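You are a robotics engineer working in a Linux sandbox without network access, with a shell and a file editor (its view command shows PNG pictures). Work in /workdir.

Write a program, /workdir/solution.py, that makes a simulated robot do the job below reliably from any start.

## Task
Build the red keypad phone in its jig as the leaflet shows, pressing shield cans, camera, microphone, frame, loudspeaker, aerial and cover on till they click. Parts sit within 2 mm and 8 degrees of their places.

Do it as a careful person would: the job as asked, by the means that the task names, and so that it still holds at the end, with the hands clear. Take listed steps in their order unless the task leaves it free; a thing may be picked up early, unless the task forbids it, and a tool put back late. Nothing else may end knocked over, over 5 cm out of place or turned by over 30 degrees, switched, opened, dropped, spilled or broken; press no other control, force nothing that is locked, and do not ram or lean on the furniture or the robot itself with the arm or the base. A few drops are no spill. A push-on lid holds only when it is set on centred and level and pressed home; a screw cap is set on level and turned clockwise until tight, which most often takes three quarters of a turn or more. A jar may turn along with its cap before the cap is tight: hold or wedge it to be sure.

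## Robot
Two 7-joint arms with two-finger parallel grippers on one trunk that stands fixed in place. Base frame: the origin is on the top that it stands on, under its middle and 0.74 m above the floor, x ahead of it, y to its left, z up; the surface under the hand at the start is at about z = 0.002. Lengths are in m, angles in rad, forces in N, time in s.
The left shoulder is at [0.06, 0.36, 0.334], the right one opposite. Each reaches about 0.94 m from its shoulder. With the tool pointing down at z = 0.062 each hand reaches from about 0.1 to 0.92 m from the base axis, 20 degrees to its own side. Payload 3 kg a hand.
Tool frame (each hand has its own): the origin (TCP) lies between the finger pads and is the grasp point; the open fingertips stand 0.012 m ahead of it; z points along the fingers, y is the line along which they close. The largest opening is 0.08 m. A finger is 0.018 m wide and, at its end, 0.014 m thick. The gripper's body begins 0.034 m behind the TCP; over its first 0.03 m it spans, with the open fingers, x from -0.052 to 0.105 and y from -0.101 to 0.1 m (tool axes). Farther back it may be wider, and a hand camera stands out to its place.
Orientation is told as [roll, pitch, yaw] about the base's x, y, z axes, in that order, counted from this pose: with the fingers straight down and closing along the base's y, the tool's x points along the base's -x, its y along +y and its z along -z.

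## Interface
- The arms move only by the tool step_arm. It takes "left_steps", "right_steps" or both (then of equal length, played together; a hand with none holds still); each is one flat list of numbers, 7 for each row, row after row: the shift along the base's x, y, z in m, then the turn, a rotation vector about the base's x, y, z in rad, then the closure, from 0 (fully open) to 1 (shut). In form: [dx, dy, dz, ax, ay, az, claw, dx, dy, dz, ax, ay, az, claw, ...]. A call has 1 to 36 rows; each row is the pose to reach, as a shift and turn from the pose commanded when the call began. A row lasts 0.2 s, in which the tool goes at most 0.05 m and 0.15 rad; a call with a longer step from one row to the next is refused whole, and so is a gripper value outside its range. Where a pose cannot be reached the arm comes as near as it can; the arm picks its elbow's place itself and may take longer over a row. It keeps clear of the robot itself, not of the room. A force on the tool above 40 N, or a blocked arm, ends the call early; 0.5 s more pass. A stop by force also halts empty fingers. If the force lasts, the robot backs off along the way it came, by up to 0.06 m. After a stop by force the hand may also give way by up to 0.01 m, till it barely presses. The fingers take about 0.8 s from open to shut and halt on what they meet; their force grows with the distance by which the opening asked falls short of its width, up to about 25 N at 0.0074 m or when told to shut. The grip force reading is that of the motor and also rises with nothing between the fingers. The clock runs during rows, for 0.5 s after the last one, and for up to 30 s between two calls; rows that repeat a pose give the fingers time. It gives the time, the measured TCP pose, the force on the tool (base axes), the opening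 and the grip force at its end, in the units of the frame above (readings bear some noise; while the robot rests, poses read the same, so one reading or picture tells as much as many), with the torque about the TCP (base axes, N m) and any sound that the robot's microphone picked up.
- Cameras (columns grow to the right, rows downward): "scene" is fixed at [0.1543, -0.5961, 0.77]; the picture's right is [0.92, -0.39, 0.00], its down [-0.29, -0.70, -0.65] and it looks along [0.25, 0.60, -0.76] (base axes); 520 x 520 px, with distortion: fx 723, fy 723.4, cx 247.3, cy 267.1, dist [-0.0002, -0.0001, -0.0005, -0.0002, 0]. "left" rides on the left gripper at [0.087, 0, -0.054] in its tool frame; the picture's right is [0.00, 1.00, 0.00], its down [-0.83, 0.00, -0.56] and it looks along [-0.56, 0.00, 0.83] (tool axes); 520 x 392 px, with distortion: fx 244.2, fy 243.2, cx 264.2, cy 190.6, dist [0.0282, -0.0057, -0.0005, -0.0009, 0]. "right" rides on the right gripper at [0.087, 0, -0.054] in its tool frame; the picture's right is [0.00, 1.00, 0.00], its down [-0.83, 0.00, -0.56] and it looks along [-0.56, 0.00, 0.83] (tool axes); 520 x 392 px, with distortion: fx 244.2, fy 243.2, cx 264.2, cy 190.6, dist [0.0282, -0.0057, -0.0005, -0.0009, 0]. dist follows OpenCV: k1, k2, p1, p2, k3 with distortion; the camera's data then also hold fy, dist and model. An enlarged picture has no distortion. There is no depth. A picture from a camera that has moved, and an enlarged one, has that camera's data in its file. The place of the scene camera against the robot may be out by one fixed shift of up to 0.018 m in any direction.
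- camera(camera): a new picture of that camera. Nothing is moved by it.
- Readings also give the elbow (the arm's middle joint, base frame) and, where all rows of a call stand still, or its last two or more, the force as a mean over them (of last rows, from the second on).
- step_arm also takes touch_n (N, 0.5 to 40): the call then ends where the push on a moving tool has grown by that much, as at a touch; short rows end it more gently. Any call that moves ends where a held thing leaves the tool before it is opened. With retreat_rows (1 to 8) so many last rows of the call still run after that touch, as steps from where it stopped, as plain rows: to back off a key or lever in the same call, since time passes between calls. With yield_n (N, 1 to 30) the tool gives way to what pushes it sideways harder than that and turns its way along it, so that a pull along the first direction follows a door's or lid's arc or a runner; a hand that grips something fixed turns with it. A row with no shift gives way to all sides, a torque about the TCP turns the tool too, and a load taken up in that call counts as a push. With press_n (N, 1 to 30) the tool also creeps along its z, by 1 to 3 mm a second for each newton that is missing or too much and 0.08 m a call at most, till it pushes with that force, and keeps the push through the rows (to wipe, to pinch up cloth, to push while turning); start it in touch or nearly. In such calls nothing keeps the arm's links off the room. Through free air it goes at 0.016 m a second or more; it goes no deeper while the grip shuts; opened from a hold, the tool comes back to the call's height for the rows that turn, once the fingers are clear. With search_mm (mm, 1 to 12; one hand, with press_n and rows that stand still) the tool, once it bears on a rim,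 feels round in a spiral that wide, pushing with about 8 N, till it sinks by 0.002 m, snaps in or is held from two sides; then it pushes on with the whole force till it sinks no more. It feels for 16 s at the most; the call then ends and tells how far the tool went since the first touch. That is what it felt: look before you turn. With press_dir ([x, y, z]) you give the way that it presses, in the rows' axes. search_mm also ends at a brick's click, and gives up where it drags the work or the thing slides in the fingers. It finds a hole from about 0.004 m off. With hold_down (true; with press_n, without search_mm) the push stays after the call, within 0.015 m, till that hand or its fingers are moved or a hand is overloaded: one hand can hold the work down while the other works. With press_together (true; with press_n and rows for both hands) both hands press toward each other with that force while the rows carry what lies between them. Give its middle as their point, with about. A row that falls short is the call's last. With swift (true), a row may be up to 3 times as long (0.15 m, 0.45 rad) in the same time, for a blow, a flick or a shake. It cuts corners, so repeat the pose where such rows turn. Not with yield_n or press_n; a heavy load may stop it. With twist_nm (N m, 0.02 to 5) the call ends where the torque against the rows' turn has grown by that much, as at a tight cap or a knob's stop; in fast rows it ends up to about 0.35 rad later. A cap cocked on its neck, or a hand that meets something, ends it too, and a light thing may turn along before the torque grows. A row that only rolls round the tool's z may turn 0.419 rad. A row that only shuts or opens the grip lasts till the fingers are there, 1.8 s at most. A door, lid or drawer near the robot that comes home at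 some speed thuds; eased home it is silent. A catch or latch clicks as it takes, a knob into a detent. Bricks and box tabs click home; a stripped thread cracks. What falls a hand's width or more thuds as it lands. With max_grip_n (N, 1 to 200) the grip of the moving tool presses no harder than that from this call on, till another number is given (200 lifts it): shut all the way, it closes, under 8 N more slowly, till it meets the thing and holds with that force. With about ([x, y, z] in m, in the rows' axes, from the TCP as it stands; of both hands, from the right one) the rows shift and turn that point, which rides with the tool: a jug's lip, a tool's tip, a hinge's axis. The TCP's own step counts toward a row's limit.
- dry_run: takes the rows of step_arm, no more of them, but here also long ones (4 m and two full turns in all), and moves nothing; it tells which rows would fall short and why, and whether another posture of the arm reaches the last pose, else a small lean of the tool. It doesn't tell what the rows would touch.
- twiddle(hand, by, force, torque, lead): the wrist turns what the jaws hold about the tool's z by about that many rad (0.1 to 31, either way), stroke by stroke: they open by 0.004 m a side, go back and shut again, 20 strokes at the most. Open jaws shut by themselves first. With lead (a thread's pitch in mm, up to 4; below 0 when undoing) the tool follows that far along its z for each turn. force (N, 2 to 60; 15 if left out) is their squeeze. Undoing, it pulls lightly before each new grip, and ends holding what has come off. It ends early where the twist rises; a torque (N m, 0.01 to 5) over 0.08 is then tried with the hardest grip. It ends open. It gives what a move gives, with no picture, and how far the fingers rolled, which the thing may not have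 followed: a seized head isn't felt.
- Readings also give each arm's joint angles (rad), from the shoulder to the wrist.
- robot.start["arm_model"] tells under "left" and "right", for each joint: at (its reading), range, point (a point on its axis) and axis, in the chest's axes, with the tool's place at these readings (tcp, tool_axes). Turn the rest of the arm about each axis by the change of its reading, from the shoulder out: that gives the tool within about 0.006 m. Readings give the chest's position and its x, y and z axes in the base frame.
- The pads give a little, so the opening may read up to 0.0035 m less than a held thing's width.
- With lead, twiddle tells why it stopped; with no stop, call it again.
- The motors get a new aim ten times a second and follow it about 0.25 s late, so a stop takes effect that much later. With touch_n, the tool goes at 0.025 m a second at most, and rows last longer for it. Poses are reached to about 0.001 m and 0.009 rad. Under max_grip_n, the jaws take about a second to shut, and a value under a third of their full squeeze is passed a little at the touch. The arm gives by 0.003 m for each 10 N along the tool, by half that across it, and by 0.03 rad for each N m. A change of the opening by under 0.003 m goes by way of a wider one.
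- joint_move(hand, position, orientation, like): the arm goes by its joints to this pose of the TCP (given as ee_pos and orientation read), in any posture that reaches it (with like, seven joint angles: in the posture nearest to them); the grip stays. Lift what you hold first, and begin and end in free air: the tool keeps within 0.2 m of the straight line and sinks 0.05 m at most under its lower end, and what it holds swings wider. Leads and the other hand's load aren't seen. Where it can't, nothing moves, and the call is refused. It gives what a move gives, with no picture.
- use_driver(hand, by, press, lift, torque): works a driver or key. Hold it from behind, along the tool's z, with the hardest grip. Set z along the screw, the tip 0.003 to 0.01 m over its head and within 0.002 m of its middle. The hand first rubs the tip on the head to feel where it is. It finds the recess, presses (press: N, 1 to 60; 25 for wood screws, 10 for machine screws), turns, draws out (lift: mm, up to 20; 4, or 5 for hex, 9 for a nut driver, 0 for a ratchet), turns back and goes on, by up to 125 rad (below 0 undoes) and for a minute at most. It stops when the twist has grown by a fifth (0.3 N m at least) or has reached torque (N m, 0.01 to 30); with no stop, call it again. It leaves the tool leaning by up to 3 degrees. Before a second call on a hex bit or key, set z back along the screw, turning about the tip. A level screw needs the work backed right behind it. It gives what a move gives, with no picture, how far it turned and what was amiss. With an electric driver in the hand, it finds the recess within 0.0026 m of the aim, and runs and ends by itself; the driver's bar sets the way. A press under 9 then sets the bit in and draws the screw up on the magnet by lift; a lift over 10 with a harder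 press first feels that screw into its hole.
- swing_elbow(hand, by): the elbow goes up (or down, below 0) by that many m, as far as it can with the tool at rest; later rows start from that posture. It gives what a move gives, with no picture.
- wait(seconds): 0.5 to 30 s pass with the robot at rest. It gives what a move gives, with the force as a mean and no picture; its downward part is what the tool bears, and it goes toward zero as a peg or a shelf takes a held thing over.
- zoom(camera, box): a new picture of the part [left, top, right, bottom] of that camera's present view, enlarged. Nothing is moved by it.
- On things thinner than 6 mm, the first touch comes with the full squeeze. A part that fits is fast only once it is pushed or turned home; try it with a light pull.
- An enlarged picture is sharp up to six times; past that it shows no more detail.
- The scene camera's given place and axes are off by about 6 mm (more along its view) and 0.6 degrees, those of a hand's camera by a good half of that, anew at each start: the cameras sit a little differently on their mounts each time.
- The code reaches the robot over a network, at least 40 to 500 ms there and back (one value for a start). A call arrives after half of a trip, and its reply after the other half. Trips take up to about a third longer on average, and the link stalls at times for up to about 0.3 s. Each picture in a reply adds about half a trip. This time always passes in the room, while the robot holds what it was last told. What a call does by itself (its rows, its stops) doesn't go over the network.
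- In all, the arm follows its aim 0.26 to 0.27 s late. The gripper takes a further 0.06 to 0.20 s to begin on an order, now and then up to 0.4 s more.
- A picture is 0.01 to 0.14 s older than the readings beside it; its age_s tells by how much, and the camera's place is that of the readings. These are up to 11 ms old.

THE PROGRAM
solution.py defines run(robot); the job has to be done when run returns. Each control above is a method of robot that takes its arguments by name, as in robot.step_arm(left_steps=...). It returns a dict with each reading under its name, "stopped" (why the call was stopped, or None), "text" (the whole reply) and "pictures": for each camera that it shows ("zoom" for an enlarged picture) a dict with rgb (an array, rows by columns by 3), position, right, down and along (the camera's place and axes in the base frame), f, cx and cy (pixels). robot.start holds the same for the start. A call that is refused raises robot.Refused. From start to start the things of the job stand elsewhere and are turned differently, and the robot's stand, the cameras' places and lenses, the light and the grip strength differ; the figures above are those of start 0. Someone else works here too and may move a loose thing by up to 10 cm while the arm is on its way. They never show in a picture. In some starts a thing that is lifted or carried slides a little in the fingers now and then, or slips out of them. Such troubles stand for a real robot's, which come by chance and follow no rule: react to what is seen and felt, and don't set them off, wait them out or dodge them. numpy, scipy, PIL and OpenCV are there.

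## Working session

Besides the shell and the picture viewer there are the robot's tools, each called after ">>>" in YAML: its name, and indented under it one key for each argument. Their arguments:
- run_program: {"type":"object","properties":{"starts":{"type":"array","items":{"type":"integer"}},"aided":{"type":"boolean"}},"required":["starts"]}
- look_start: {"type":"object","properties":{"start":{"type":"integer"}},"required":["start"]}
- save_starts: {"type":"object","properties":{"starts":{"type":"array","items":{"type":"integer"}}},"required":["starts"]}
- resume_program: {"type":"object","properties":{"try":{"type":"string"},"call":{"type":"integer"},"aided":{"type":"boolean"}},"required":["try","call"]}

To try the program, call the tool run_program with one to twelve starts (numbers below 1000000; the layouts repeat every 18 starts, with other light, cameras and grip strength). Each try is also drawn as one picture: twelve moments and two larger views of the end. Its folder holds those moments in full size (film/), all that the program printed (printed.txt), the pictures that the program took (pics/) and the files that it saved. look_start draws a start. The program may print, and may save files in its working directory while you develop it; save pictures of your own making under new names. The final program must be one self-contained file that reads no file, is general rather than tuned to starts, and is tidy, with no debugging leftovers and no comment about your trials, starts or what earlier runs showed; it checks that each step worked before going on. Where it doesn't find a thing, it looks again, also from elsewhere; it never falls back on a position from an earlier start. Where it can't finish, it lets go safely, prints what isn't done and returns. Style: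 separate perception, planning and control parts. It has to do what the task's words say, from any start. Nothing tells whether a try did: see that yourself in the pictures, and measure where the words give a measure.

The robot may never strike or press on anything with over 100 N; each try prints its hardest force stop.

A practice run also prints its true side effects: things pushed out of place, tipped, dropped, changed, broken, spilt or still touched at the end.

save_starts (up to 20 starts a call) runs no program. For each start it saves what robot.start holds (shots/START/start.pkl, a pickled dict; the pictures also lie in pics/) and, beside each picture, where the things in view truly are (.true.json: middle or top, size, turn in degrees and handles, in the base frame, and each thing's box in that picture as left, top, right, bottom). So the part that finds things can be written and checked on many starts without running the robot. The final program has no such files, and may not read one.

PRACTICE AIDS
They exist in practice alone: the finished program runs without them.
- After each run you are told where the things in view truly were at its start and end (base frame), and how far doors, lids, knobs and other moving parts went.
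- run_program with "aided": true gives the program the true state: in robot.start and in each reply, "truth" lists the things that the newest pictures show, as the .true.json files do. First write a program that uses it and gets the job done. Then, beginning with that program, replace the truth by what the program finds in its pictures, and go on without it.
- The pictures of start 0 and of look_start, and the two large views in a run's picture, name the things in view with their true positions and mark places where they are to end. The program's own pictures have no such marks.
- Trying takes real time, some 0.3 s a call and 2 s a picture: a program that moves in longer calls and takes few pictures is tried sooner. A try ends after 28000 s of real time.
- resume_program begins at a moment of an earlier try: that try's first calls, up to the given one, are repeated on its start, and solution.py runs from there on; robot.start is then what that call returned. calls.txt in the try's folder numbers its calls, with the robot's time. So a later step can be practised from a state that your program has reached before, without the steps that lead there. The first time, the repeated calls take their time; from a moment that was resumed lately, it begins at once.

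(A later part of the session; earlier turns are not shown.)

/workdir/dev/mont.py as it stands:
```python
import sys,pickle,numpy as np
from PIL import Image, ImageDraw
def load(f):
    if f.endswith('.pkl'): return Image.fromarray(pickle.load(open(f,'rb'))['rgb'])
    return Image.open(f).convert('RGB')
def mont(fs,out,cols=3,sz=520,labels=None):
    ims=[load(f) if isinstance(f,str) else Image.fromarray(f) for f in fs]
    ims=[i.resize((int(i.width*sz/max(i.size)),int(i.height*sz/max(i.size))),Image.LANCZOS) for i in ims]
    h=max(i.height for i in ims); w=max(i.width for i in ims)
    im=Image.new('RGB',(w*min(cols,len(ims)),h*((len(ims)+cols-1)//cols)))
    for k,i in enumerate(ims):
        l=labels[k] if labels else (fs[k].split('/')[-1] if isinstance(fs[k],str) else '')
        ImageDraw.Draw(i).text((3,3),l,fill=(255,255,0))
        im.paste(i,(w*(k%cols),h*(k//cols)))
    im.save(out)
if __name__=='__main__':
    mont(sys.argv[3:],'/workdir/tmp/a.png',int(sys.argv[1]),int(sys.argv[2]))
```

```bash
cd /workdir && cat src/c_see.py src/d_find.py
```

```text
# ======================================================================================
# Perception: hand cameras
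# ======================================================================================

PICTURE = np.array([520, 392])
NOMINAL_FOCAL = 244.0
NOMINAL_MOUNT = np.array([[0, -0.8271, -0.5621, 86.5], [1, 0, 0, 0], [0, -0.5621, 0.8271, -53.7], [0, 0, 0, 1]])
MAT_BLUE = np.array([46, 107, 130])


def is_blue(rgb):
    red, green, blue = np.moveaxis(np.asarray(rgb, np.float32), -1, 0)
    return (blue > 1.8 * red) & (green > 1.7 * red) & (blue > green) & (blue > 30)


def is_green(rgb):
    red, green, blue = np.moveaxis(np.asarray(rgb, np.float32), -1, 0)
    return (green > 1.35 * red) & (green > 1.08 * blue) & (green > 30)


class Eye:
    """A hand camera: how it sits on its tool, and how its reported place differs from the tool's readings."""

    def __init__(self):
        self.mount = NOMINAL_MOUNT.copy()
        self.focal_gain = 1.0
        self.colour_gain = np.ones(3)
        self.differences, self.blues = [], np.zeros((0, 3))

    def balance(self, rgb):
        """Sets the colour gains by the blue mat, where the picture shows some of it."""
        pixels = rgb[::6, ::6]
        self.blues = np.vstack([self.blues, pixels[is_blue(pixels)]])
        if len(self.blues) > 200:
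            self.colour_gain = MAT_BLUE / np.median(self.blues, axis=0)

    def tool_pose(self, picture, reading):
        """The tool's pose from the camera's reported place, which is steadier than the reading."""
        camera = np.eye(4)
        axes = np.array([picture["right"], picture["down"], picture["along"]]).T
        camera[:3, :3], camera[:3, 3] = Rotation.from_matrix(axes).as_matrix(), 1000 * np.array(picture["position"])
        expected = reading @ NOMINAL_MOUNT
        self.differences.append(np.r_[camera[:3, 3] - expected[:3, 3], rotvec(camera @ inverse(expected))])
        bias = np.mean(self.differences, axis=0)
        camera[:3, :3] = pose(turn=-bias[3:])[:3, :3] @ camera[:3, :3]
        return shifted(camera, -bias[:3]) @ inverse(NOMINAL_MOUNT)


class View:
    """One enlarged picture, with the pose of the tool and the opening of the fingers at the time."""

    def __init__(self, picture, eye, tool, opening):
        self.image = log_colour(picture["rgb"] * eye.colour_gain)
        self.focal, self.centre = picture["f"], np.array([picture["cx"], picture["cy"]])
        self.eye, self.tool, self.opening = eye, tool, opening

    @property
    def camera(self):
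        return self.tool @ self.eye.mount

    def project(self, points):
        local = apply(inverse(self.camera), points)
        return local[..., :2] / np.maximum(local[..., 2:], 1.0) * self.focal * self.eye.focal_gain + self.centre

    def pixel_size(self, point):
        return np.linalg.norm(point - self.camera[:3, 3]) / self.focal

    def sees(self, points, margin=3):
        """Whether the points lie in the picture, and not behind a finger."""
        pixels = self.project(points)
        inside = np.all((pixels > margin) & (pixels < PICTURE - 1 - margin), axis=-1)
        start = self.eye.mount[:3, 3]
        rays = apply(inverse(self.tool), points) - start
        half = self.opening / 2
        for side, (width, thickness, z0, z1) in itertools.product((-1, 1), [(9.5, 15, -12, 12.3), (14, 32, -45, -8)]):
            corners = np.array([[-width, side * (half + 0.6), z0], [width, side * (half + thickness), z1]])
            crossings = (corners.reshape(2, *[1] * (rays.ndim - 1), 3) - start) / (rays + 1e-9)
            enter, leave = crossings.min(0).max(-1), crossings.max(0).min(-1)
            inside &= (enter > leave) | (enter > 0.995)
        return inside

    def sample(self, pixels, blur=0.0):
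        image = cv2.GaussianBlur(self.image, (0, 0), blur) if blur > 0.6 else self.image
        return cv2.remap(image, pixels.astype(np.float32), None, cv2.INTER_LINEAR, borderMode=cv2.BORDER_REPLICATE)

    def shows(self, test, points):
        """Whether the points, in rows and columns, are in view and their colour passes the test."""
        return self.sees(points) & test(np.exp(self.sample(self.project(points), 0.8)) - 20)


# ======================================================================================
# Perception: fitting a model's edges to pictures
# ======================================================================================

LEVEL = np.array([50, 50, 1e-3, 1e-5, 1e-5, 1.0])  # how far a fit may go: shift along and turn about x, y, z
UPRIGHT = np.array([50, 50, 50, 1e-5, 1e-5, 1.0])
FREE = np.array([50, 50, 50, 1.0, 1.0, 1.0])


class Trace:
    """The strength of the picture's edges along short lines across a model's visible edges."""

    HALF = 14
    FAINT = 0.025

    def __init__(self, model, T, view, reach, cover=()):
        eye = view.camera[:3, 3]
        points = apply(T, model.points)
        seen = view.sees(points) & ~model.hides(model.points, apply(inverse(T), eye))
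        for other, place in cover:
            seen &= ~other.hides(apply(inverse(place), points), apply(inverse(place), eye))
        self.view, self.index, points = view, np.flatnonzero(seen), points[seen]
        self.pixels = view.project(points)
        outward = model.normals[seen] @ T[:3, :3].T
        along = unit(view.project(points + 0.1 * np.cross(T[:3, 2], outward)) - self.pixels)
        self.across = along[:, ::-1] * [1, -1]
        self.across *= np.sign(np.sum(self.across * (view.project(points + 0.1 * outward) - self.pixels), 1))[:, None]
        self.pixel_size = view.pixel_size(T[:3, 3])
        self.step = max(0.7, reach / self.pixel_size / (self.HALF - 3))
        self.offsets = np.arange(-self.HALF, self.HALF + 1) * self.step
        local = apply(inverse(view.camera), points)
        slope = np.c_[self.across * view.focal, -np.sum(self.across * (self.pixels - view.centre), 1)] / local[:, 2:]
        slope = slope @ view.camera[:3, :3].T
        self.jacobian = np.c_[slope, np.cross(points - T[:3, 3], slope)]
        self.strength = np.zeros((len(points), len(self.offsets)))
        if len(points):
            lines = self.pixels[:, None] + self.across[:, None] * self.offsets[:, None]
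            sideways = np.array([-1.5, 0, 1.5])[:, None, None, None] * self.step * along[:, None]
            taps = view.sample((lines + sideways).reshape(-1, len(self.offsets), 2), 0.5 * self.step)
            gradient = gaussian_filter1d(taps.reshape(3, *lines.shape[:2], 3).mean(0), 1.0, axis=1, order=1)
            contrast = model.contrasts[seen][:, None]
            signed = np.maximum(-np.sum(gradient * contrast, -1), 0)
            self.strength = np.where(contrast.any(-1), signed, np.linalg.norm(gradient, axis=-1))

    def peaks(self):
        """Per line, 0 to 1 at each local peak of the edge strength, and 0 elsewhere."""
        s = self.strength
        peak = (s >= np.roll(s, 1, 1)) & (s > np.roll(s, -1, 1))
        peak[:, [0, -1]] = False
        return peak * s**2 / (s**2 + self.FAINT**2) * np.sqrt(s / (s.max(1, keepdims=True, initial=0) + 1e-9))

    def nearest(self, window):
        """Per line, the offset in pixels and the weight of the best edge within about the window."""
        spread = max(window / self.pixel_size, 1.5)
        merit = self.peaks() * np.exp(-0.5 * (self.offsets / spread) ** 2)
        rows, best = np.arange(len(merit)), np.clip(merit.argmax(1), 1, 2 * self.HALF - 1)
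        before, here, after = (self.strength[rows, best + k] for k in (-1, 0, 1))
        between_steps = np.clip((before - after) / (2 * (before - 2 * here + after) - 1e-9), -0.5, 0.5)
        return self.offsets[best] + between_steps * self.step, merit[rows, best]


def moved(T, change):
    """T shifted and turned about its own origin, in base axes."""
    out = pose(turn=change[3:]) @ T
    out[:3, 3] = T[:3, 3] + change[:3]
    return out


def sweep(model, T, views, reach, cover=()):
    """The best pose on a grid of shifts and turns within the thing's own plane."""
    steps = np.linspace(-reach, reach, 11)
    turns = steps * min(1 / model.radius, 0.2 / reach) if model.symmetry else [0.0]
    grid = np.array(list(itertools.product(steps, steps, turns)))
    changes = np.c_[grid[:, :2] @ T[:3, :2].T, grid[:, 2:] * T[:3, 2]]
    score = -1e-3 * np.linalg.norm(grid, axis=1)
    for view in views:
        trace = Trace(model, T, view, 1.3 * reach, cover)
        merit = gaussian_filter1d(trace.peaks(), 1.2, axis=1, mode="constant")
        cells = np.round(changes @ trace.jacobian.T / trace.step).astype(int) + trace.HALF
        score += merit[np.arange(len(merit)), np.clip(cells, 0, 2 * trace.HALF)].sum(1)
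    return moved(T, changes[score.argmax()])


@dataclass
class Fit:
    pose: np.ndarray
    support: float  # share of the visible edges that the pictures show
    likeness: float  # share of the visible faces that have their colour
    visible: float  # share of the edges in view

    @property
    def score(self):
        return self.support * self.likeness


def fit(model, T, views, reach=3.0, freedom=LEVEL, cover=(), axes=np.eye(4)):
    """Refines a pose that is out by up to about reach. The freedom is given along the axes."""
    start, spin = T, np.kron(np.eye(2), axes[:3, :3])
    stiffness = spin @ np.diag((freedom * [1, 1, 1, 1, 1, 1 if model.symmetry else 1e-3]) ** -2) @ spin.T
    while reach > 0.7:
        T = sweep(model, T, views, reach, cover)
        reach /= 3
    for window in (0.7, 0.5, 0.35, 0.25):
        rows, targets, weights = [], [], []
        for view in views:
            trace = Trace(model, T, view, 2.5 * window, cover)
            offsets, merit = trace.nearest(window)
            noise = max(0.25, 0.8 * trace.pixel_size) / trace.pixel_size
            rows.append(trace.jacobian / noise), targets.append(offsets / noise), weights.append(merit)
        rows, targets, weights = np.vstack(rows), np.concatenate(targets), np.concatenate(weights)
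        gone = np.r_[T[:3, 3] - start[:3, 3], rotvec(T @ inverse(start))]
        change = np.zeros(6)
        for _ in range(4):
            w = weights / (1 + (targets - rows @ change) ** 2) / 4
            change = np.linalg.solve(rows.T * w @ rows + stiffness, rows.T * w @ targets - stiffness @ gone)
        T = moved(T, change)
    visible = len(weights) / len(model.points) / len(views)
    return Fit(T, float(weights.mean()) if len(weights) else 0.0, likeness(model, T, views, cover), visible)


def colour_match(seen, expected):
    """0 to 1: how alike two log colours are. Brightness counts for little."""
    difference = seen - expected
    brightness = difference.mean(-1)
    tint = difference - brightness[..., None]
    return 1 / (1 + (np.sum(tint**2, -1) / 0.25**2 + brightness**2 / 0.6**2) ** 2 / 4)


def likeness(model, T, views, cover=()):
    matches = []
    points = apply(T, model.face_points)
    for view in views:
        eye = view.camera[:3, 3]
        seen = view.sees(points) & ~model.hides(model.face_points, apply(inverse(T), eye))
        for other, place in cover:
            seen &= ~other.hides(apply(inverse(place), points), apply(inverse(place), eye))
        if seen.any():
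            colours = view.sample(view.project(points[seen])[None], 1.0)[0]
            matches.append(colour_match(colours, model.colours[model.face_owners[seen]]))
    return float(np.concatenate(matches).mean()) if matches else 0.0




def resolve(model, T, views, cover=(), heights=(0, -4, 4, -8, 8, -12, 12)):
    """The pose from several pictures, given one that suits the first but may be at a wrong height or slope."""
    ray = T[:3, 3] - views[0].camera[:3, 3]
    ray /= ray[2]
    starts = [shifted(T, ray * h) for h in heights if -3 < T[2, 3] + h < 32]
    fits = []
    for start in starts or [T]:
        fits.append(fit(model, fit(model, start, views, 2.0, UPRIGHT, cover).pose, views, 0.7, FREE, cover))
        if fits[-1].support > 0.75:
            break
    return max(fits, key=lambda f: f.score)


def calibrate(model, T, views):
    """Sets the mount and the focal length of the camera by pictures of a thing whose height is known."""
    eye, height = views[0].eye, T[2, 3]

    def place(unknowns):
        eye.mount, eye.focal_gain = NOMINAL_MOUNT @ pose(unknowns[:3], unknowns[3:6]), 1 + unknowns[6]
        return flat(*unknowns[7:9], height, unknowns[9])

    def misses(unknowns):
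        there = place(unknowns)
        out = [w * np.sum(across * (view.project(apply(there, points)) - pixels), 1)
               for view, points, pixels, across, w in edges]
        return np.concatenate([*out, unknowns[:7] / [8, 8, 8, 0.02, 0.02, 0.02, 0.004]])

    unknowns = np.r_[np.zeros(7), T[:2, 3], yaw_of(T)]
    for reach in (8.0, 2.0, 0.7):
        edges, T = [], place(unknowns)
        for view in views:
            alone = fit(model, T, [view], reach, UPRIGHT)
            trace = Trace(model, alone.pose, view, 0.7)
            offsets, merit = trace.nearest(0.3)
            pixels = trace.pixels + trace.across * offsets[:, None]
            weight = merit * trace.pixel_size / 0.25 * (alone.support > 0.5)
            edges.append((view, model.points[trace.index], pixels, trace.across, weight))
        unknowns = least_squares(misses, unknowns, loss="soft_l1", x_scale="jac").x
    return fit(model, place(unknowns), views, 0.7)
# ======================================================================================
# Perception: searching for a model anywhere in the pictures from one camera place
# ======================================================================================


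class Sheet:
    """The pictures from one camera place, laid out on a level plane. Rows run along y, columns along x."""

    PLANE = 10.0
    DIRECTIONS = 8

    def __init__(self, views, middle, half_size, cell):
        self.views, self.cell, self.eye = views, cell, views[0].camera[:3, 3]
        self.corner = np.array(middle[:2]) - half_size
        size = np.ceil(2 * np.broadcast_to(half_size, 2) / cell / 8).astype(int) * 8
        self.image, self.valid = np.zeros((*size[::-1], 3), np.float32), np.zeros(size[::-1], bool)
        corners = np.float32([(0, 0), (size[0], 0), size, (0, size[1])]) / 4 + np.float32(size) * 3 / 8
        coarse = self.ground(np.moveaxis(np.mgrid[3.5:size[1]:8, 3.5:size[0]:8][::-1], 0, -1))
        for view in views:
            seen = np.kron(view.sees(coarse, margin=6), np.ones((8, 8), bool))
            warp = cv2.getPerspectiveTransform(corners, np.float32(view.project(self.ground(corners))))
            self.image[seen] = cv2.warpPerspective(view.image, warp, tuple(map(int, size)), borderMode=cv2.BORDER_REPLICATE,
                                                   flags=cv2.INTER_LINEAR | cv2.WARP_INVERSE_MAP)[seen]
            self.valid |= seen
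        self.levels = {}

    def ground(self, cells):
        xy = self.corner + cells * self.cell
        return np.concatenate([xy, np.full((*xy.shape[:-1], 1), self.PLANE)], axis=-1)

    def level(self, shrink):
        """The sheet at a coarser scale, and per direction how clear an edge lies at or next to each cell."""
        if shrink not in self.levels:
            image = cv2.resize(self.image, None, fx=1 / shrink, fy=1 / shrink, interpolation=cv2.INTER_AREA)
            valid = cv2.erode(np.uint8(self.valid[::shrink, ::shrink]), np.ones((3, 3)))
            gx, gy = (cv2.Sobel(image, cv2.CV_32F, k, 1 - k, scale=1 / 8) for k in (1, 0))
            xx, xy, yy = ((a * b).sum(-1) for a, b in ((gx, gx), (gx, gy), (gy, gy)))
            edges = []
            for angle in np.arange(self.DIRECTIONS) * 2 * np.pi / self.DIRECTIONS:
                along = (xx - yy) * np.float32(np.cos(angle)) + 2 * xy * np.float32(np.sin(angle))
                edge = np.maximum(along / (xx + yy + 0.045**2), 0) * valid
                edges.append(np.uint8(40 * edge + 60 * cv2.dilate(edge, np.ones((3, 3)))))
            self.levels[shrink] = image, valid, edges
        return self.levels[shrink]

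    def maps(self, model, cells_per_radius):
        """The scale that suits the model, and at that scale the maps of edges and of the model's colours."""
        shrink = int(np.clip(2 ** np.round(np.log2(model.radius / cells_per_radius / self.cell)), 1, 8))
        image, valid, edges = self.level(shrink)
        return shrink, edges, [np.uint8(100 * colour_match(image, shade) * valid) for shade in model.template[3]]

    def direction(self, normals):
        angles = np.arctan2(normals[..., 1], normals[..., 0])
        return np.round(angles / np.pi * self.DIRECTIONS).astype(int) % self.DIRECTIONS

    def search(self, model, rest, count):
        """The likeliest level poses of a thing whose underside is at about the height rest, with their scores."""
        shrink, edges, faces = self.maps(model, 22)
        rows, columns = edges[0].shape
        top = rest + model.patches[0].z
        scale = (self.eye[2] - self.PLANE) / (self.eye[2] - top) / self.cell / shrink
        pad = int(model.radius * scale) + 2
        edges, faces = ([np.pad(m, pad).astype(np.uint16) for m in maps] for maps in (edges, faces))
        points, normals, spots, _, shade_of = model.template

        def total(maps, which, offsets):
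            sums = np.zeros((rows, columns), np.uint16)
            for k, (x, y) in zip(which, np.round(offsets[:, :2] * scale).astype(int) + pad):
                sums += maps[k][y:y + rows, x:x + columns]
            return sums.astype(np.float32) / (100 * len(which))

        period = 2 * np.pi / model.symmetry if model.symmetry else 1e-3
        best, yaws = np.zeros((2, rows, columns), np.float32)
        for yaw in np.linspace(0, period, int(period * model.radius * scale / 2.2) + 1, endpoint=False):
            turn = flat(0, 0, 0, yaw)
            score = total(edges, self.direction(apply(turn, normals)), apply(turn, points))
            score *= total(faces, shade_of, apply(turn, spots))
            yaws[score > best] = yaw
            np.maximum(best, score, out=best)
        found = []
        for _ in range(count):
            row, column = np.unravel_index(best.argmax(), best.shape)
            ray = self.ground(np.array([column, row]) * shrink + (shrink - 1) / 2) - self.eye
            middle = self.eye + ray * (top - self.eye[2]) / ray[2]
            found.append((float(best[row, column]), flat(*middle[:2], rest, yaws[row, column])))
            cv2.circle(best, (int(column), int(row)), int(0.6 * model.radius * scale) + 1, 0, -1)
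        return found

    def rate(self, model, maps, turns, places):
        """Scores for many poses, given as rotation matrices (n, 3, 3) and positions (n, 3)."""
        shrink, edges, faces = maps
        points, normals, spots, _, shade_of = model.template

        def cells(local):
            rays = local @ turns.transpose(0, 2, 1) + (places - self.eye)[:, None]
            xy = self.eye[:2] + rays[..., :2] * (self.PLANE - self.eye[2]) / rays[..., 2:]
            return ((xy - self.corner) / self.cell + 0.5) / shrink

        def mean(layers, which, at):
            at = np.clip(at.astype(int), 0, np.array(layers[0].shape[::-1]) - 1)
            return np.array(layers)[which, at[..., 1], at[..., 0]].mean(1) / 100

        at = cells(points)
        along = cells(points + np.cross(UP, normals)) - at
        return mean(edges, self.direction(along[..., ::-1] * [1, -1]), at) * mean(faces, shade_of, cells(spots))


def close_sheet(view, model, T, spare):
    """A sheet of one picture, round a thing at T."""
    eye = view.camera[:3, 3]
    stretch = (eye[2] - Sheet.PLANE) / (eye[2] - T[2, 3] - model.size[2])
    return Sheet([view], eye + stretch * (T[:3, 3] - eye), stretch * (model.radius + spare), model.radius / 44)


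def hunt(model, T, views, cover=()):
    """The pose of a thing that may lie aslant near T, by trying many poses and narrowing down on the best."""
    random = np.random.default_rng(0)
    sheets = [close_sheet(view, model, T, 25) for view in views]
    ray = T[:3, 3] - sheets[0].eye
    spread = np.array([1.0, 1.0, 6.0, 0.35, 0.35, 0.15])
    guesses = random.normal(0, spread, (6000, 6)) + [0, 0, 3, 0, 0, 0]
    for detail, rounds in ((11, (0.4, 0.3, 0.2)), (22, (0.15, 0.1, 0.06))):
        maps = [sheet.maps(model, detail) for sheet in sheets]
        for share in rounds:
            turns = Rotation.from_rotvec(guesses[:, 3:]).as_matrix() @ T[:3, :3]
            places = T[:3, 3] + guesses[:, :3] + guesses[:, 2:3] * [*ray[:2] / ray[2], 0]
            places += model.size[2] * (T[:3, 2] - turns[:, :, 2])
            score = np.prod([sheet.rate(model, m, turns, places) for sheet, m in zip(sheets, maps)], axis=0)
            best = np.argsort(-score)[:150]
            guesses = np.vstack([guesses[best], np.repeat(guesses[best], 12, 0) + random.normal(0, share * spread, (1800, 6))])
    fits = []
    for i in best[::25]:
        start = pose(places[i])
        start[:3, :3] = turns[i]
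        fits.append(fit(model, fit(model, start, views, 1.0, FREE, cover).pose, views, 0.7, FREE, cover))
    return max(fits, key=lambda f: f.score)


def measure(model, T, views, cover=()):
    """The pose of a thing near T from two pictures, the steeper one first."""
    result = resolve(model, T, views, cover)
    if model.symmetry == 1 and model.radius < 20:
        turned = fit(model, result.pose @ flat(0, 0, 0, np.pi), views, 0.7, FREE, cover)
        result = max(result, turned, key=lambda f: f.support)
    if result.support < 0.65:
        result = max(result, hunt(model, T, views, cover), key=lambda f: f.score)
    return result


def measure_held(model, view, held):
    """Fits a part in the fingers, in the tool's frame. As they close it may ride up, but hardly across."""
    freedom = np.array([0.2, 1, 3, 0.1, 0.1, 0.3]) if model.radius < 25 else np.array([3, 3, 3, 0.05, 0.05, 0.1])
    fits = []
    for rise, reach in ((0, 1.5), (-1.5, 1.5), (1.5, 1.5), (0, 4)):
        fits.append(fit(model, view.tool @ pose((0, 0, rise)) @ held, [view], reach, freedom, axes=view.tool))
        if fits[-1].support > 0.7:
            break
    best = max(fits, key=lambda f: f.support)
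    return replace(best, pose=inverse(view.tool) @ best.pose)
```

```bash
cd /workdir && cat src/b_models.py; cat dev/lib.py dev/devlog.py
```

```text
# ======================================================================================
# Part models: flat patches stacked from the bottom up, as seen from above.
# A part's origin is the middle of its underside, and its +y points to the phone's top.
# ======================================================================================


def box(x, y, width, length, radius=0.0):
    """Counter-clockwise outline of a rectangle with rounded corners."""
    outline = []
    for quarter, (sx, sy) in enumerate([(1, 1), (-1, 1), (-1, -1), (1, -1)]):
        for angle in (quarter + np.linspace(0, 1, 7 if radius else 1)) * np.pi / 2:
            outline.append([x + sx * (width / 2 - radius) + radius * np.cos(angle),
                            y + sy * (length / 2 - radius) + radius * np.sin(angle)])
    return np.array(outline)


def disc(x, y, diameter):
    angles = np.linspace(0, 2 * np.pi, 32, endpoint=False)
    return np.c_[x + diameter / 2 * np.cos(angles), y + diameter / 2 * np.sin(angles)]


@dataclass
class Patch:
    outline: np.ndarray
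    z: float
    colour: tuple = None  # None: an opening
    foot: float = None  # the patch tops a block that reaches down to here
    lip: float = None  # height of a recess's edge


def pocket(outer, inner, top, floor, rim_colour, floor_colour):
    """A rim with a chamfered lead-in round a recess."""
    return [Patch(outer, top, rim_colour), Patch(inner, floor, floor_colour, lip=top - 1)]


def log_colour(rgb):
    return np.log(np.asarray(rgb, np.float32) + 20)


class Model:
    """The shape and look of a thing: a height map, sample points on its edges and on its faces."""

    CELL = 0.2

    def __init__(self, patches, symmetry=1):
        self.patches, self.symmetry = patches, symmetry
        corners = np.vstack([p.outline for p in patches])
        self.size = np.r_[np.ptp(corners, axis=0), max(p.z for p in patches)]
        self.radius = np.linalg.norm(corners, axis=1).max()
        self.corner = corners.min(0) - 2
        self.labels = np.full(np.ceil((self.size[1::-1] + 4) / self.CELL).astype(int), -1, np.int32)
        for i, patch in enumerate(patches):
            cells = np.round((patch.outline - self.corner) / self.CELL * 16).astype(np.int32)
            cv2.fillPoly(self.labels, [cells], i, shift=4)
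        self.known = np.array([p.colour is not None for p in patches] + [False])
        self.heights = np.where(self.known, [p.z for p in patches] + [0], -np.inf)
        self.colours = log_colour([p.colour or (0, 0, 0) for p in patches] + [(0, 0, 0)])
        self.points, self.normals, self.contrasts, self.owners = self._edge_samples()
        self.face_points, self.face_owners = self._face_samples()
        self.template = self._template()

    def label_at(self, xy):
        cells = np.round((xy[..., :2] - self.corner) / self.CELL).astype(int)
        cells = np.clip(cells, 0, np.array(self.labels.shape[::-1]) - 1)
        return self.labels[cells[..., 1], cells[..., 0]]

    def height_at(self, xy):
        return self.heights[self.label_at(xy)]

    def _edge_samples(self):
        samples = []
        for i, patch in enumerate(self.patches):
            ring = np.vstack([patch.outline, patch.outline[:1]])
            along = np.r_[0, np.cumsum(np.linalg.norm(np.diff(ring, axis=0), axis=1))]
            count = int(max(12, along[-1] / np.clip(self.radius / 14, 0.5, 2.5)))
            at = (np.arange(count) + 0.5) * along[-1] / count
            side = np.searchsorted(along, at) - 1
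            tangent = unit(ring[side + 1] - ring[side])
            xy = ring[side] + tangent * (at - along[side])[:, None]
            normal = np.c_[tangent[:, 1], -tangent[:, 0]]
            inner, outer = self.label_at(xy - 0.35 * normal), self.label_at(xy + 0.35 * normal)
            contrast = self.colours[i] - self.colours[outer]
            signed = self.known[i] & self.known[outer] & (np.linalg.norm(contrast, axis=1) > 0.4)
            contrast = unit(contrast) * signed[:, None]
            keep = (inner == i) & (outer < i)
            for z in [patch.lip or patch.z] + ([] if patch.foot is None else [patch.foot]):
                rows = np.c_[xy, np.full(count, z), normal, np.zeros(count), contrast, np.full(count, i)]
                samples.append(rows[keep])
        samples = np.vstack(samples)
        return samples[:, :3], samples[:, 3:6], samples[:, 6:9], samples[:, 9].astype(int)

    def _face_samples(self):
        step = self.radius / 22
        xy = np.mgrid[-self.radius:self.radius:step, -self.radius:self.radius:step].reshape(2, -1).T
        labels = self.label_at(xy)
        keep = self.known[labels]
        for shift in ((1, 0), (0, 1), (-1, 0), (0, -1)):
            keep &= self.label_at(xy + np.array(shift) * max(0.4, step / 3)) == labels
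        return np.c_[xy, self.heights[labels]][keep], labels[keep]

    def _template(self):
        """A few edge points with their normals, and a few face points with their colours, for a coarse search."""
        def spread(chosen, count):
            chosen = np.flatnonzero(chosen)
            return chosen[np.unique(np.linspace(0, len(chosen) - 1, count).astype(int))] if len(chosen) else chosen

        upper = np.array([self.patches[i].foot != z for i, z in zip(self.owners, self.points[:, 2])])
        broad = np.array([np.ptp(p.outline, axis=0).min() > self.radius / 20 + 0.45 for p in self.patches])
        marked = (self.contrasts.any(1) | ~self.known[self.owners]) & broad[self.owners]
        edges = np.r_[spread(upper & (self.owners == 0), 36), spread(upper & marked, 24)]
        shades, shade_of = np.unique(self.colours[self.face_owners], axis=0, return_inverse=True)
        shares = np.sqrt(np.bincount(shade_of.ravel()))
        faces = np.concatenate([spread(shade_of.ravel() == i, round(24 * share / shares.sum()))
                                for i, share in enumerate(shares)])
        return self.points[edges], self.normals[edges], self.face_points[faces], shades, shade_of.ravel()[faces]

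    def turned_to(self, T, yaw):
        """Of the poses that look the same as T, the one nearest to the yaw."""
        turn = wrap(yaw - yaw_of(T))
        return T @ flat(0, 0, 0, turn - wrap(turn, 2 * np.pi / self.symmetry) if self.symmetry else turn)

    def rim(self, T):
        """Points round the thing's lower and upper outline."""
        return apply(T, self.points[self.owners == 0])

    def hides(self, points, eye):
        """Whether the thing stands between the points and the eye; all in its own frame."""
        rays = eye - points
        rises = np.array([0.5, 1.0, 1.7, 2.6, 3.8, 5.5, 8.0])[:, None, None]
        probes = points + rays / np.maximum(rays[:, 2:], 1.0) * rises
        return np.any(self.height_at(probes) > probes[..., 2] + 0.3, axis=0)


RED, BLACK, GOLD, STEEL = (125, 42, 38), (48, 50, 52), (185, 152, 78), (180, 178, 168)
GREEN, WHITE, CHIP = (46, 92, 72), (188, 188, 178), (40, 42, 40)


def jig_model():
    patches = [Patch(box(0, 0, 92.2, 162.1, 6), 9.8, (154, 151, 142))]
    for sx, sy in itertools.product((-1, 1), repeat=2):
        patches += [Patch(box(sx * 30.0, sy * 58.3, 5, 12.1), 13.4, BLACK, foot=10.3),
                    Patch(box(sx * 21.45, sy * 66.95, 12.1, 5), 13.4, BLACK, foot=10.3)]
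    return Model(patches, symmetry=2)


def tray_model(width):
    return Model([Patch(box(0, 0, width, 146, 8), 4, (150, 155, 155))], symmetry=2)


def shell_model():
    return Model(
        [Patch(box(0, 0, 54, 128, 4.5), 7.5, RED, foot=0.3), Patch(box(0, 0, 50.8, 124.8, 3), 1.2, RED, lip=6.5)]
        + pocket(box(0, 17.1, 47.6, 63.6, 2.5), box(0, 17.1, 43.7, 59.6, 0.8), 4.8, 1.2, RED, RED)
        + pocket(box(0, 54.3, 18.2, 10.2, 2.5), box(0, 54.3, 15.6, 7.6, 1.3), 4.8, 1.2, RED, RED)
        + [Patch(box(0, 18.6, 37.9, 50.8, 0.8), 1.4, (40, 41, 35)), Patch(box(0, 54.3, 9.6, 1.5, 0.7), 1.3, BLACK),
           Patch(box(0, -38.6, 42.6, 40.7), 0.6)])


def earpiece_model():
    return Model([Patch(box(0, 0, 15, 7, 1), 2.6, BLACK, foot=0), Patch(box(0, 0, 8, 5, 0.6), 2.8, STEEL),
                  Patch(box(-5.7, 0, 1.4, 4), 2.9, GOLD), Patch(box(5.7, 0, 1.4, 4), 2.9, GOLD)], symmetry=2)


def display_model():
    return Model([Patch(box(0, 0, 43, 59, 0.8), 2.4, (142, 140, 130), foot=0),
                  Patch(box(0, 13.2, 26, 9), 2.45, WHITE), Patch(box(0, -19.8, 24, 17.6), 2.45, (160, 105, 48)),
                  Patch(box(0, -24.6, 16, 3.7), 3.2, GOLD)])


def keypad_model():
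    domes = [Patch(disc(x, y, 4.3), 4.7, (132, 132, 121)) for x in (-15, 0, 15) for y in (1.7, -4.4, -11, -17.6)]
    return Model([Patch(box(0, 0, 49.7, 46.8, 3), 4.5, (180, 180, 170), foot=2.4),
                  Patch(box(-17, 14, 9.5, 10.7, 2.5), 4.7, (70, 131, 90)),
                  Patch(box(17, 14, 9.5, 10.7, 2.5), 4.7, (167, 81, 76))] + domes)


def board_model():
    chips = [(-9, 29, 17.7, 13.5, 2.4), (13.5, 29, 8.5, 6.4, 2.4), (-12, 6, 9.2, 9.2, 1.7), (3, 7, 6.2, 7.2, 1.7),
             (-16, -44, 6.1, 6.1, 1.7)]
    contacts = [Patch(box(x, y, 1.3, 4.2), 3.5, GOLD) for x in (-2.5, 0, 2.5) for y in (-18.3, -25.3)]
    return Model(
        [Patch(box(0, 0, 50, 124, 3), 1.0, GREEN, foot=0)]
        + pocket(box(0, 50, 11.4, 11.4, 1.8), box(0, 50, 8.9, 8.9, 0.6), 3.6, 1.0, STEEL, GREEN)
        + pocket(box(14, -53, 9.8, 9.8, 2.2), box(14, -53, 7.5, 7.5, 1.2), 2.5, 1.0, STEEL, GREEN)
        + [Patch(box(-9, 29, 22.1, 18, 1), 2.3, STEEL), Patch(box(-9, 29, 20.6, 16.4, 0.4), 1, GREEN, lip=2.7),
           Patch(box(13.5, 29, 13.1, 10.9, 1), 2.3, STEEL), Patch(box(13.5, 29, 11.6, 9.4, 0.4), 1, GREEN, lip=2.7)]
        + [Patch(box(x, y, w, h), z, CHIP) for x, y, w, h, z in chips]
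        + [Patch(box(15, 4.1, 4, 6), 2.1, STEEL), Patch(box(-6.1, -54.9, 8, 6), 2.8, STEEL),
           Patch(box(0, -21.8, 17, 27, 0.5), 3.3, STEEL), Patch(box(0, -21.8, 10.9, 12.8), 3.45, CHIP)] + contacts)


def can_model(width, length, height):
    holes = [Patch(disc(sx * width / 4, sy * length / 4, 1.05), height, BLACK) for sx in (-1, 1) for sy in (-1, 1)]
    return Model([Patch(box(0, 0, width - 0.15, length - 0.15, 1.2), height - 0.2, STEEL, foot=0)] + holes, symmetry=2)


def microphone_model():
    return Model([Patch(box(0, 0, 7, 7, 0.9), 2.1, (58, 96, 144), foot=0), Patch(disc(0, 0, 4.35), 2.3, GOLD)],
                 symmetry=4)


def camera_model():
    return Model([Patch(box(0, 0, 8.4, 8.4, 0.4), 3.6, BLACK, foot=0), Patch(disc(0, 0, 6.4), 5.6, BLACK),
                  Patch(disc(0, 0, 3.2), 5.7, (40, 60, 95))], symmetry=4)


def frame_model():
    rims = [(box(-14.5, 52.3, 10, 16, 2), box(-14.5, 52.3, 7.8, 13.8, 1), 6.3),
            (box(15.8, 53.9, 13, 12, 2), box(15.8, 53.9, 10.8, 9.8, 1), 6.3),
            (disc(-8, 26, 27.1), disc(-8, 26, 24.6), 6.4), (disc(15, 20, 12.9), disc(15, 20, 10.8), 5.5),
            (box(0, -19.1, 43.2, 58.2, 2.5), box(0, -19.1, 40.8, 55.8, 1), 6.4),
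            (box(0, -54.7, 42.8, 12, 2), box(0, -54.7, 40.8, 9.9, 1), 5.5)]
    return Model(
        [Patch(box(0, 0, 50, 124, 3), 6.6, BLACK, foot=0.3), Patch(box(0, 0, 47.4, 121.6, 2), 3.8, BLACK, lip=6.9)]
        + [patch for outer, inner, top in rims for patch in pocket(outer, inner, top, 3.8, BLACK, BLACK)]
        + [Patch(box(0, 50, 12, 12), 3.8), Patch(box(0, -22, 16, 26.1), 3.8),
           Patch(np.array([(8.1, -12.6), (12.1, -9), (8.1, -9)]), 3.85, WHITE)]
        + [Patch(box(x, 6.9, 1.9, 3.8), 4, GOLD) for x in (-15, -11.5, -8)])


def aerial_model():
    bars = [(-10.4, 2.5, 14), (-12, -2.5, 11), (-10.4, 0, 8), (-2, 0, 4.8)]
    posts = [(-16.8, 0, 6), (-7, -1.25, 3.5), (-3.9, 1.25, 3.5)]
    trace = [box(s * x, s * y, w, 1.1) for x, y, w in bars for s in (-1, 1)]
    trace += [box(s * x, s * y, 1.1, h) for x, y, h in posts for s in (-1, 1)]
    return Model([Patch(box(0, 0, 40, 9, 1), 4, BLACK, foot=0)] + [Patch(t, 4.1, (175, 124, 85)) for t in trace],
                 symmetry=2)


def motor_model():
    return Model([Patch(disc(0, 0, 10), 2.8, STEEL, foot=0), Patch(disc(0, 0, 7.2), 3.1, (181, 160, 75))], symmetry=0)


def loudspeaker_model():
    return Model([Patch(disc(0, 0, 24), 4, BLACK, foot=0), Patch(disc(0, 0, 15), 5.3, STEEL)], symmetry=0)


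def sim_model():
    outline = np.array([(7.5, -12.5), (7.5, 9.5), (4.5, 12.5), (-7.5, 12.5), (-7.5, -12.5)])
    return Model([Patch(outline, 0.8, (207, 179, 64), foot=0)])


def torch_model():
    return Model([Patch(box(0, 0, 10, 9, 1), 5.6, WHITE, foot=0), Patch(disc(0, 0, 3), 5.8, (196, 184, 102))],
                 symmetry=2)


def jack_model():
    pads = [Patch(box(x, y, 1.1, 2.2), 5.1, (210, 165, 80)) for x in (-2, 2) for y in (-3, 3)]
    return Model([Patch(box(0, 0, 7, 13, 0.5), 5, (194, 114, 59), foot=0)] + pads, symmetry=2)


def battery_model():
    contacts = [Patch(box(x, 23.6, 2.3, 6.3), 6.6, GOLD) for x in (-15, -11.5, -8)]
    return Model([Patch(box(0, 0, 40, 55, 0.8), 6.5, (48, 70, 104), foot=0),
                  Patch(box(0, 22.5, 38, 8.3), 6.55, WHITE)] + contacts)


def cover_model():
    slots = [Patch(box(-7.8, 26.2 + 3.2 * k, w, 1.2, 0.6), 11.6, BLACK) for k, w in
             ((-2, 12), (-1, 17), (0, 19), (1, 17), (2, 12))]
    return Model([Patch(box(0, 0, 54, 128, 4.5), 10.7, RED, foot=0), Patch(box(0, 50.2, 13, 13, 3), 11.6, BLACK),
                  Patch(disc(15, 54.1, 7), 11.6, WHITE)] + slots)


import glob,pickle,sys,time
for f in sorted(glob.glob('/workdir/src/[a-z]_*.py')): exec(compile(open(f).read(),f,'exec'))
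from PIL import Image
sys.path.insert(0,'/workdir/dev')
from mont import mont
np.set_printoptions(suppress=True,linewidth=170,precision=2)
D=np.radians
def eye0():
    e=Eye(); e.mount=NOMINAL_MOUNT@pose((.78,.56,-4.66),np.array([-1.54,-3.38,2.88])/1000); return e
def loadview(f,eye,bias=(-1.04,-.63,-.15,1.08e-3,.69e-3,-.21e-3)):
    p=pickle.load(open(f,'rb')); C=np.eye(4); C[:3,:3]=Rotation.from_matrix(np.array([p['right'],p['down'],p['along']]).T).as_matrix(); C[:3,3]=np.array(p['position'])*1000
    b=np.array(bias); C[:3,:3]=pose(turn=-b[3:])[:3,:3]@C[:3,:3]; C[:3,3]-=b[:3]
    v=View(p,eye,C@inverse(NOMINAL_MOUNT),1000*p.get('width',.08)); v.name=f.split('/')[-1]; return v
def rgb(v,g=1): return (255*(np.clip(np.exp(v.image)-20,0,255)/255)**(1/g)).astype('u1')
def overlay(v,items,g=1,cover=()):
    im=rgb(v,g).copy()
    for m,T in items:
        t=Trace(m,T,v,.6,cover); o,w=t.nearest(.25)
        for u,wi in zip(t.pixels,w): cv2.circle(im,(int(u[0]*16),int(u[1]*16)),18,(0,255,0) if wi>.4 else (255,0,255),-1,cv2.LINE_AA,4)
    return im
def desc(T): return '%.2f %.2f %.2f yaw %.1f tilt %.1f'%(*T[:3,3],np.degrees(yaw_of(T)),np.degrees(tilt_of(T)))
def loadv2(f,eye):
    p=pickle.load(open(f,'rb')); v=View(p,eye,p['tool'],1000*p['width']); v.name=f.split('/')[-1]; return v
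def ortho(v,T,x0,x1,y0,y1,z,res=.1):
    g=np.mgrid[y1:y0:-res,x0:x1:res]; P=apply(T,np.dstack([g[1],g[0],np.full(g[0].shape,z)])); px=v.project(P)
    ok=np.all((px>0)&(px<PICTURE-1),-1); return v.sample(px),ok
def log(*a): print(*a)
NAMES={'front shell':'shell','keypad':'keypad','display':'display','earpiece':'earpiece','circuit board':'board','vibration motor':'motor','earphone jack':'jack','torch module':'torch','sim card':'sim','phone battery':'battery','large shield can':'lcan','small shield can':'scan','phone camera':'camera','microphone':'microphone','inner frame':'frame','round loudspeaker':'speaker','aerial':'aerial','back cover':'cover'}
def survey(k):
    s=pickle.load(open(f'/workdir/surveys/{k}.pkl','rb')); eyes={'left':Eye(),'right':Eye()}
    s['V']=[]
    for st in s['st']:
        e=eyes[st['side']]; e.balance(st['views'][4]['rgb']); s['V'].append([View(d,e,d['tool'],1000*d['width']) for d in st['views']])
    return s
def sheet_rgb(sh,g=1): 
    im=np.clip(np.exp(sh.image)-20,0,255)*sh.valid[...,None]; return np.ascontiguousarray(np.uint8(255*(im/255)**(1/g)).transpose(1,0,2)[::-1,::-1])
def truth_poses(s):
    out={}
    for n,t in s['truth'].items():
        if n in NAMES: out[NAMES[n]]=flat(t['centre'][0]*1000,t['centre'][1]*1000,t['foot_top_z'][0]*1000,D(t['yaw']))
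    return out
M=dict(shell=shell_model(),earpiece=earpiece_model(),display=display_model(),keypad=keypad_model(),board=board_model(),scan=can_model(15,13,2.6),lcan=can_model(24,20,2.6),microphone=microphone_model(),camera=camera_model(),frame=frame_model(),aerial=aerial_model(),motor=motor_model(),speaker=loudspeaker_model(),sim=sim_model(),torch=torch_model(),jack=jack_model(),battery=battery_model(),cover=cover_model())
SHORT=dict(zip(['front shell','earpiece','display','keypad','circuit board','small shield can','large shield can','microphone','camera','inner frame','aerial','vibration motor','loudspeaker','SIM card','torch','earphone jack','battery','back cover'],M))
def keep(*a,**k): pass
def kept(f):
    d=pickle.load(open(f,'rb')); vs=[]
    for v in d['views']:
        e=Eye(); e.mount=v['mount']; e.focal_gain=v['gain']; vs.append(View(dict(v,rgb=cv2.imdecode(v['jpg'],1)),e,v['tool'],v['opening']))
    d['views']=vs; return d


import pickle, time
np.set_printoptions(suppress=True,linewidth=170,precision=2)
D=np.radians
def desc(T): return '%.2f %.2f %.2f yaw %.1f tilt %.1f'%(*T[:3,3],np.degrees(yaw_of(T)),np.degrees(tilt_of(T)))
def log(*a): print(*a)
_kept=[0]
def keep(name,views,**data):
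    _kept[0]+=1
    vs=[dict(jpg=cv2.imencode('.jpg',np.uint8(np.clip(np.exp(v.image)-19.5,0,255)),[1,97])[1],f=v.focal,cx=v.centre[0],cy=v.centre[1],tool=v.tool,opening=v.opening,mount=v.eye.mount,gain=v.eye.focal_gain) for v in views]
    pickle.dump(dict(views=vs,**data),open('%03d_%s.pkl'%(_kept[0],name.replace(' ','_')),'wb'))
```

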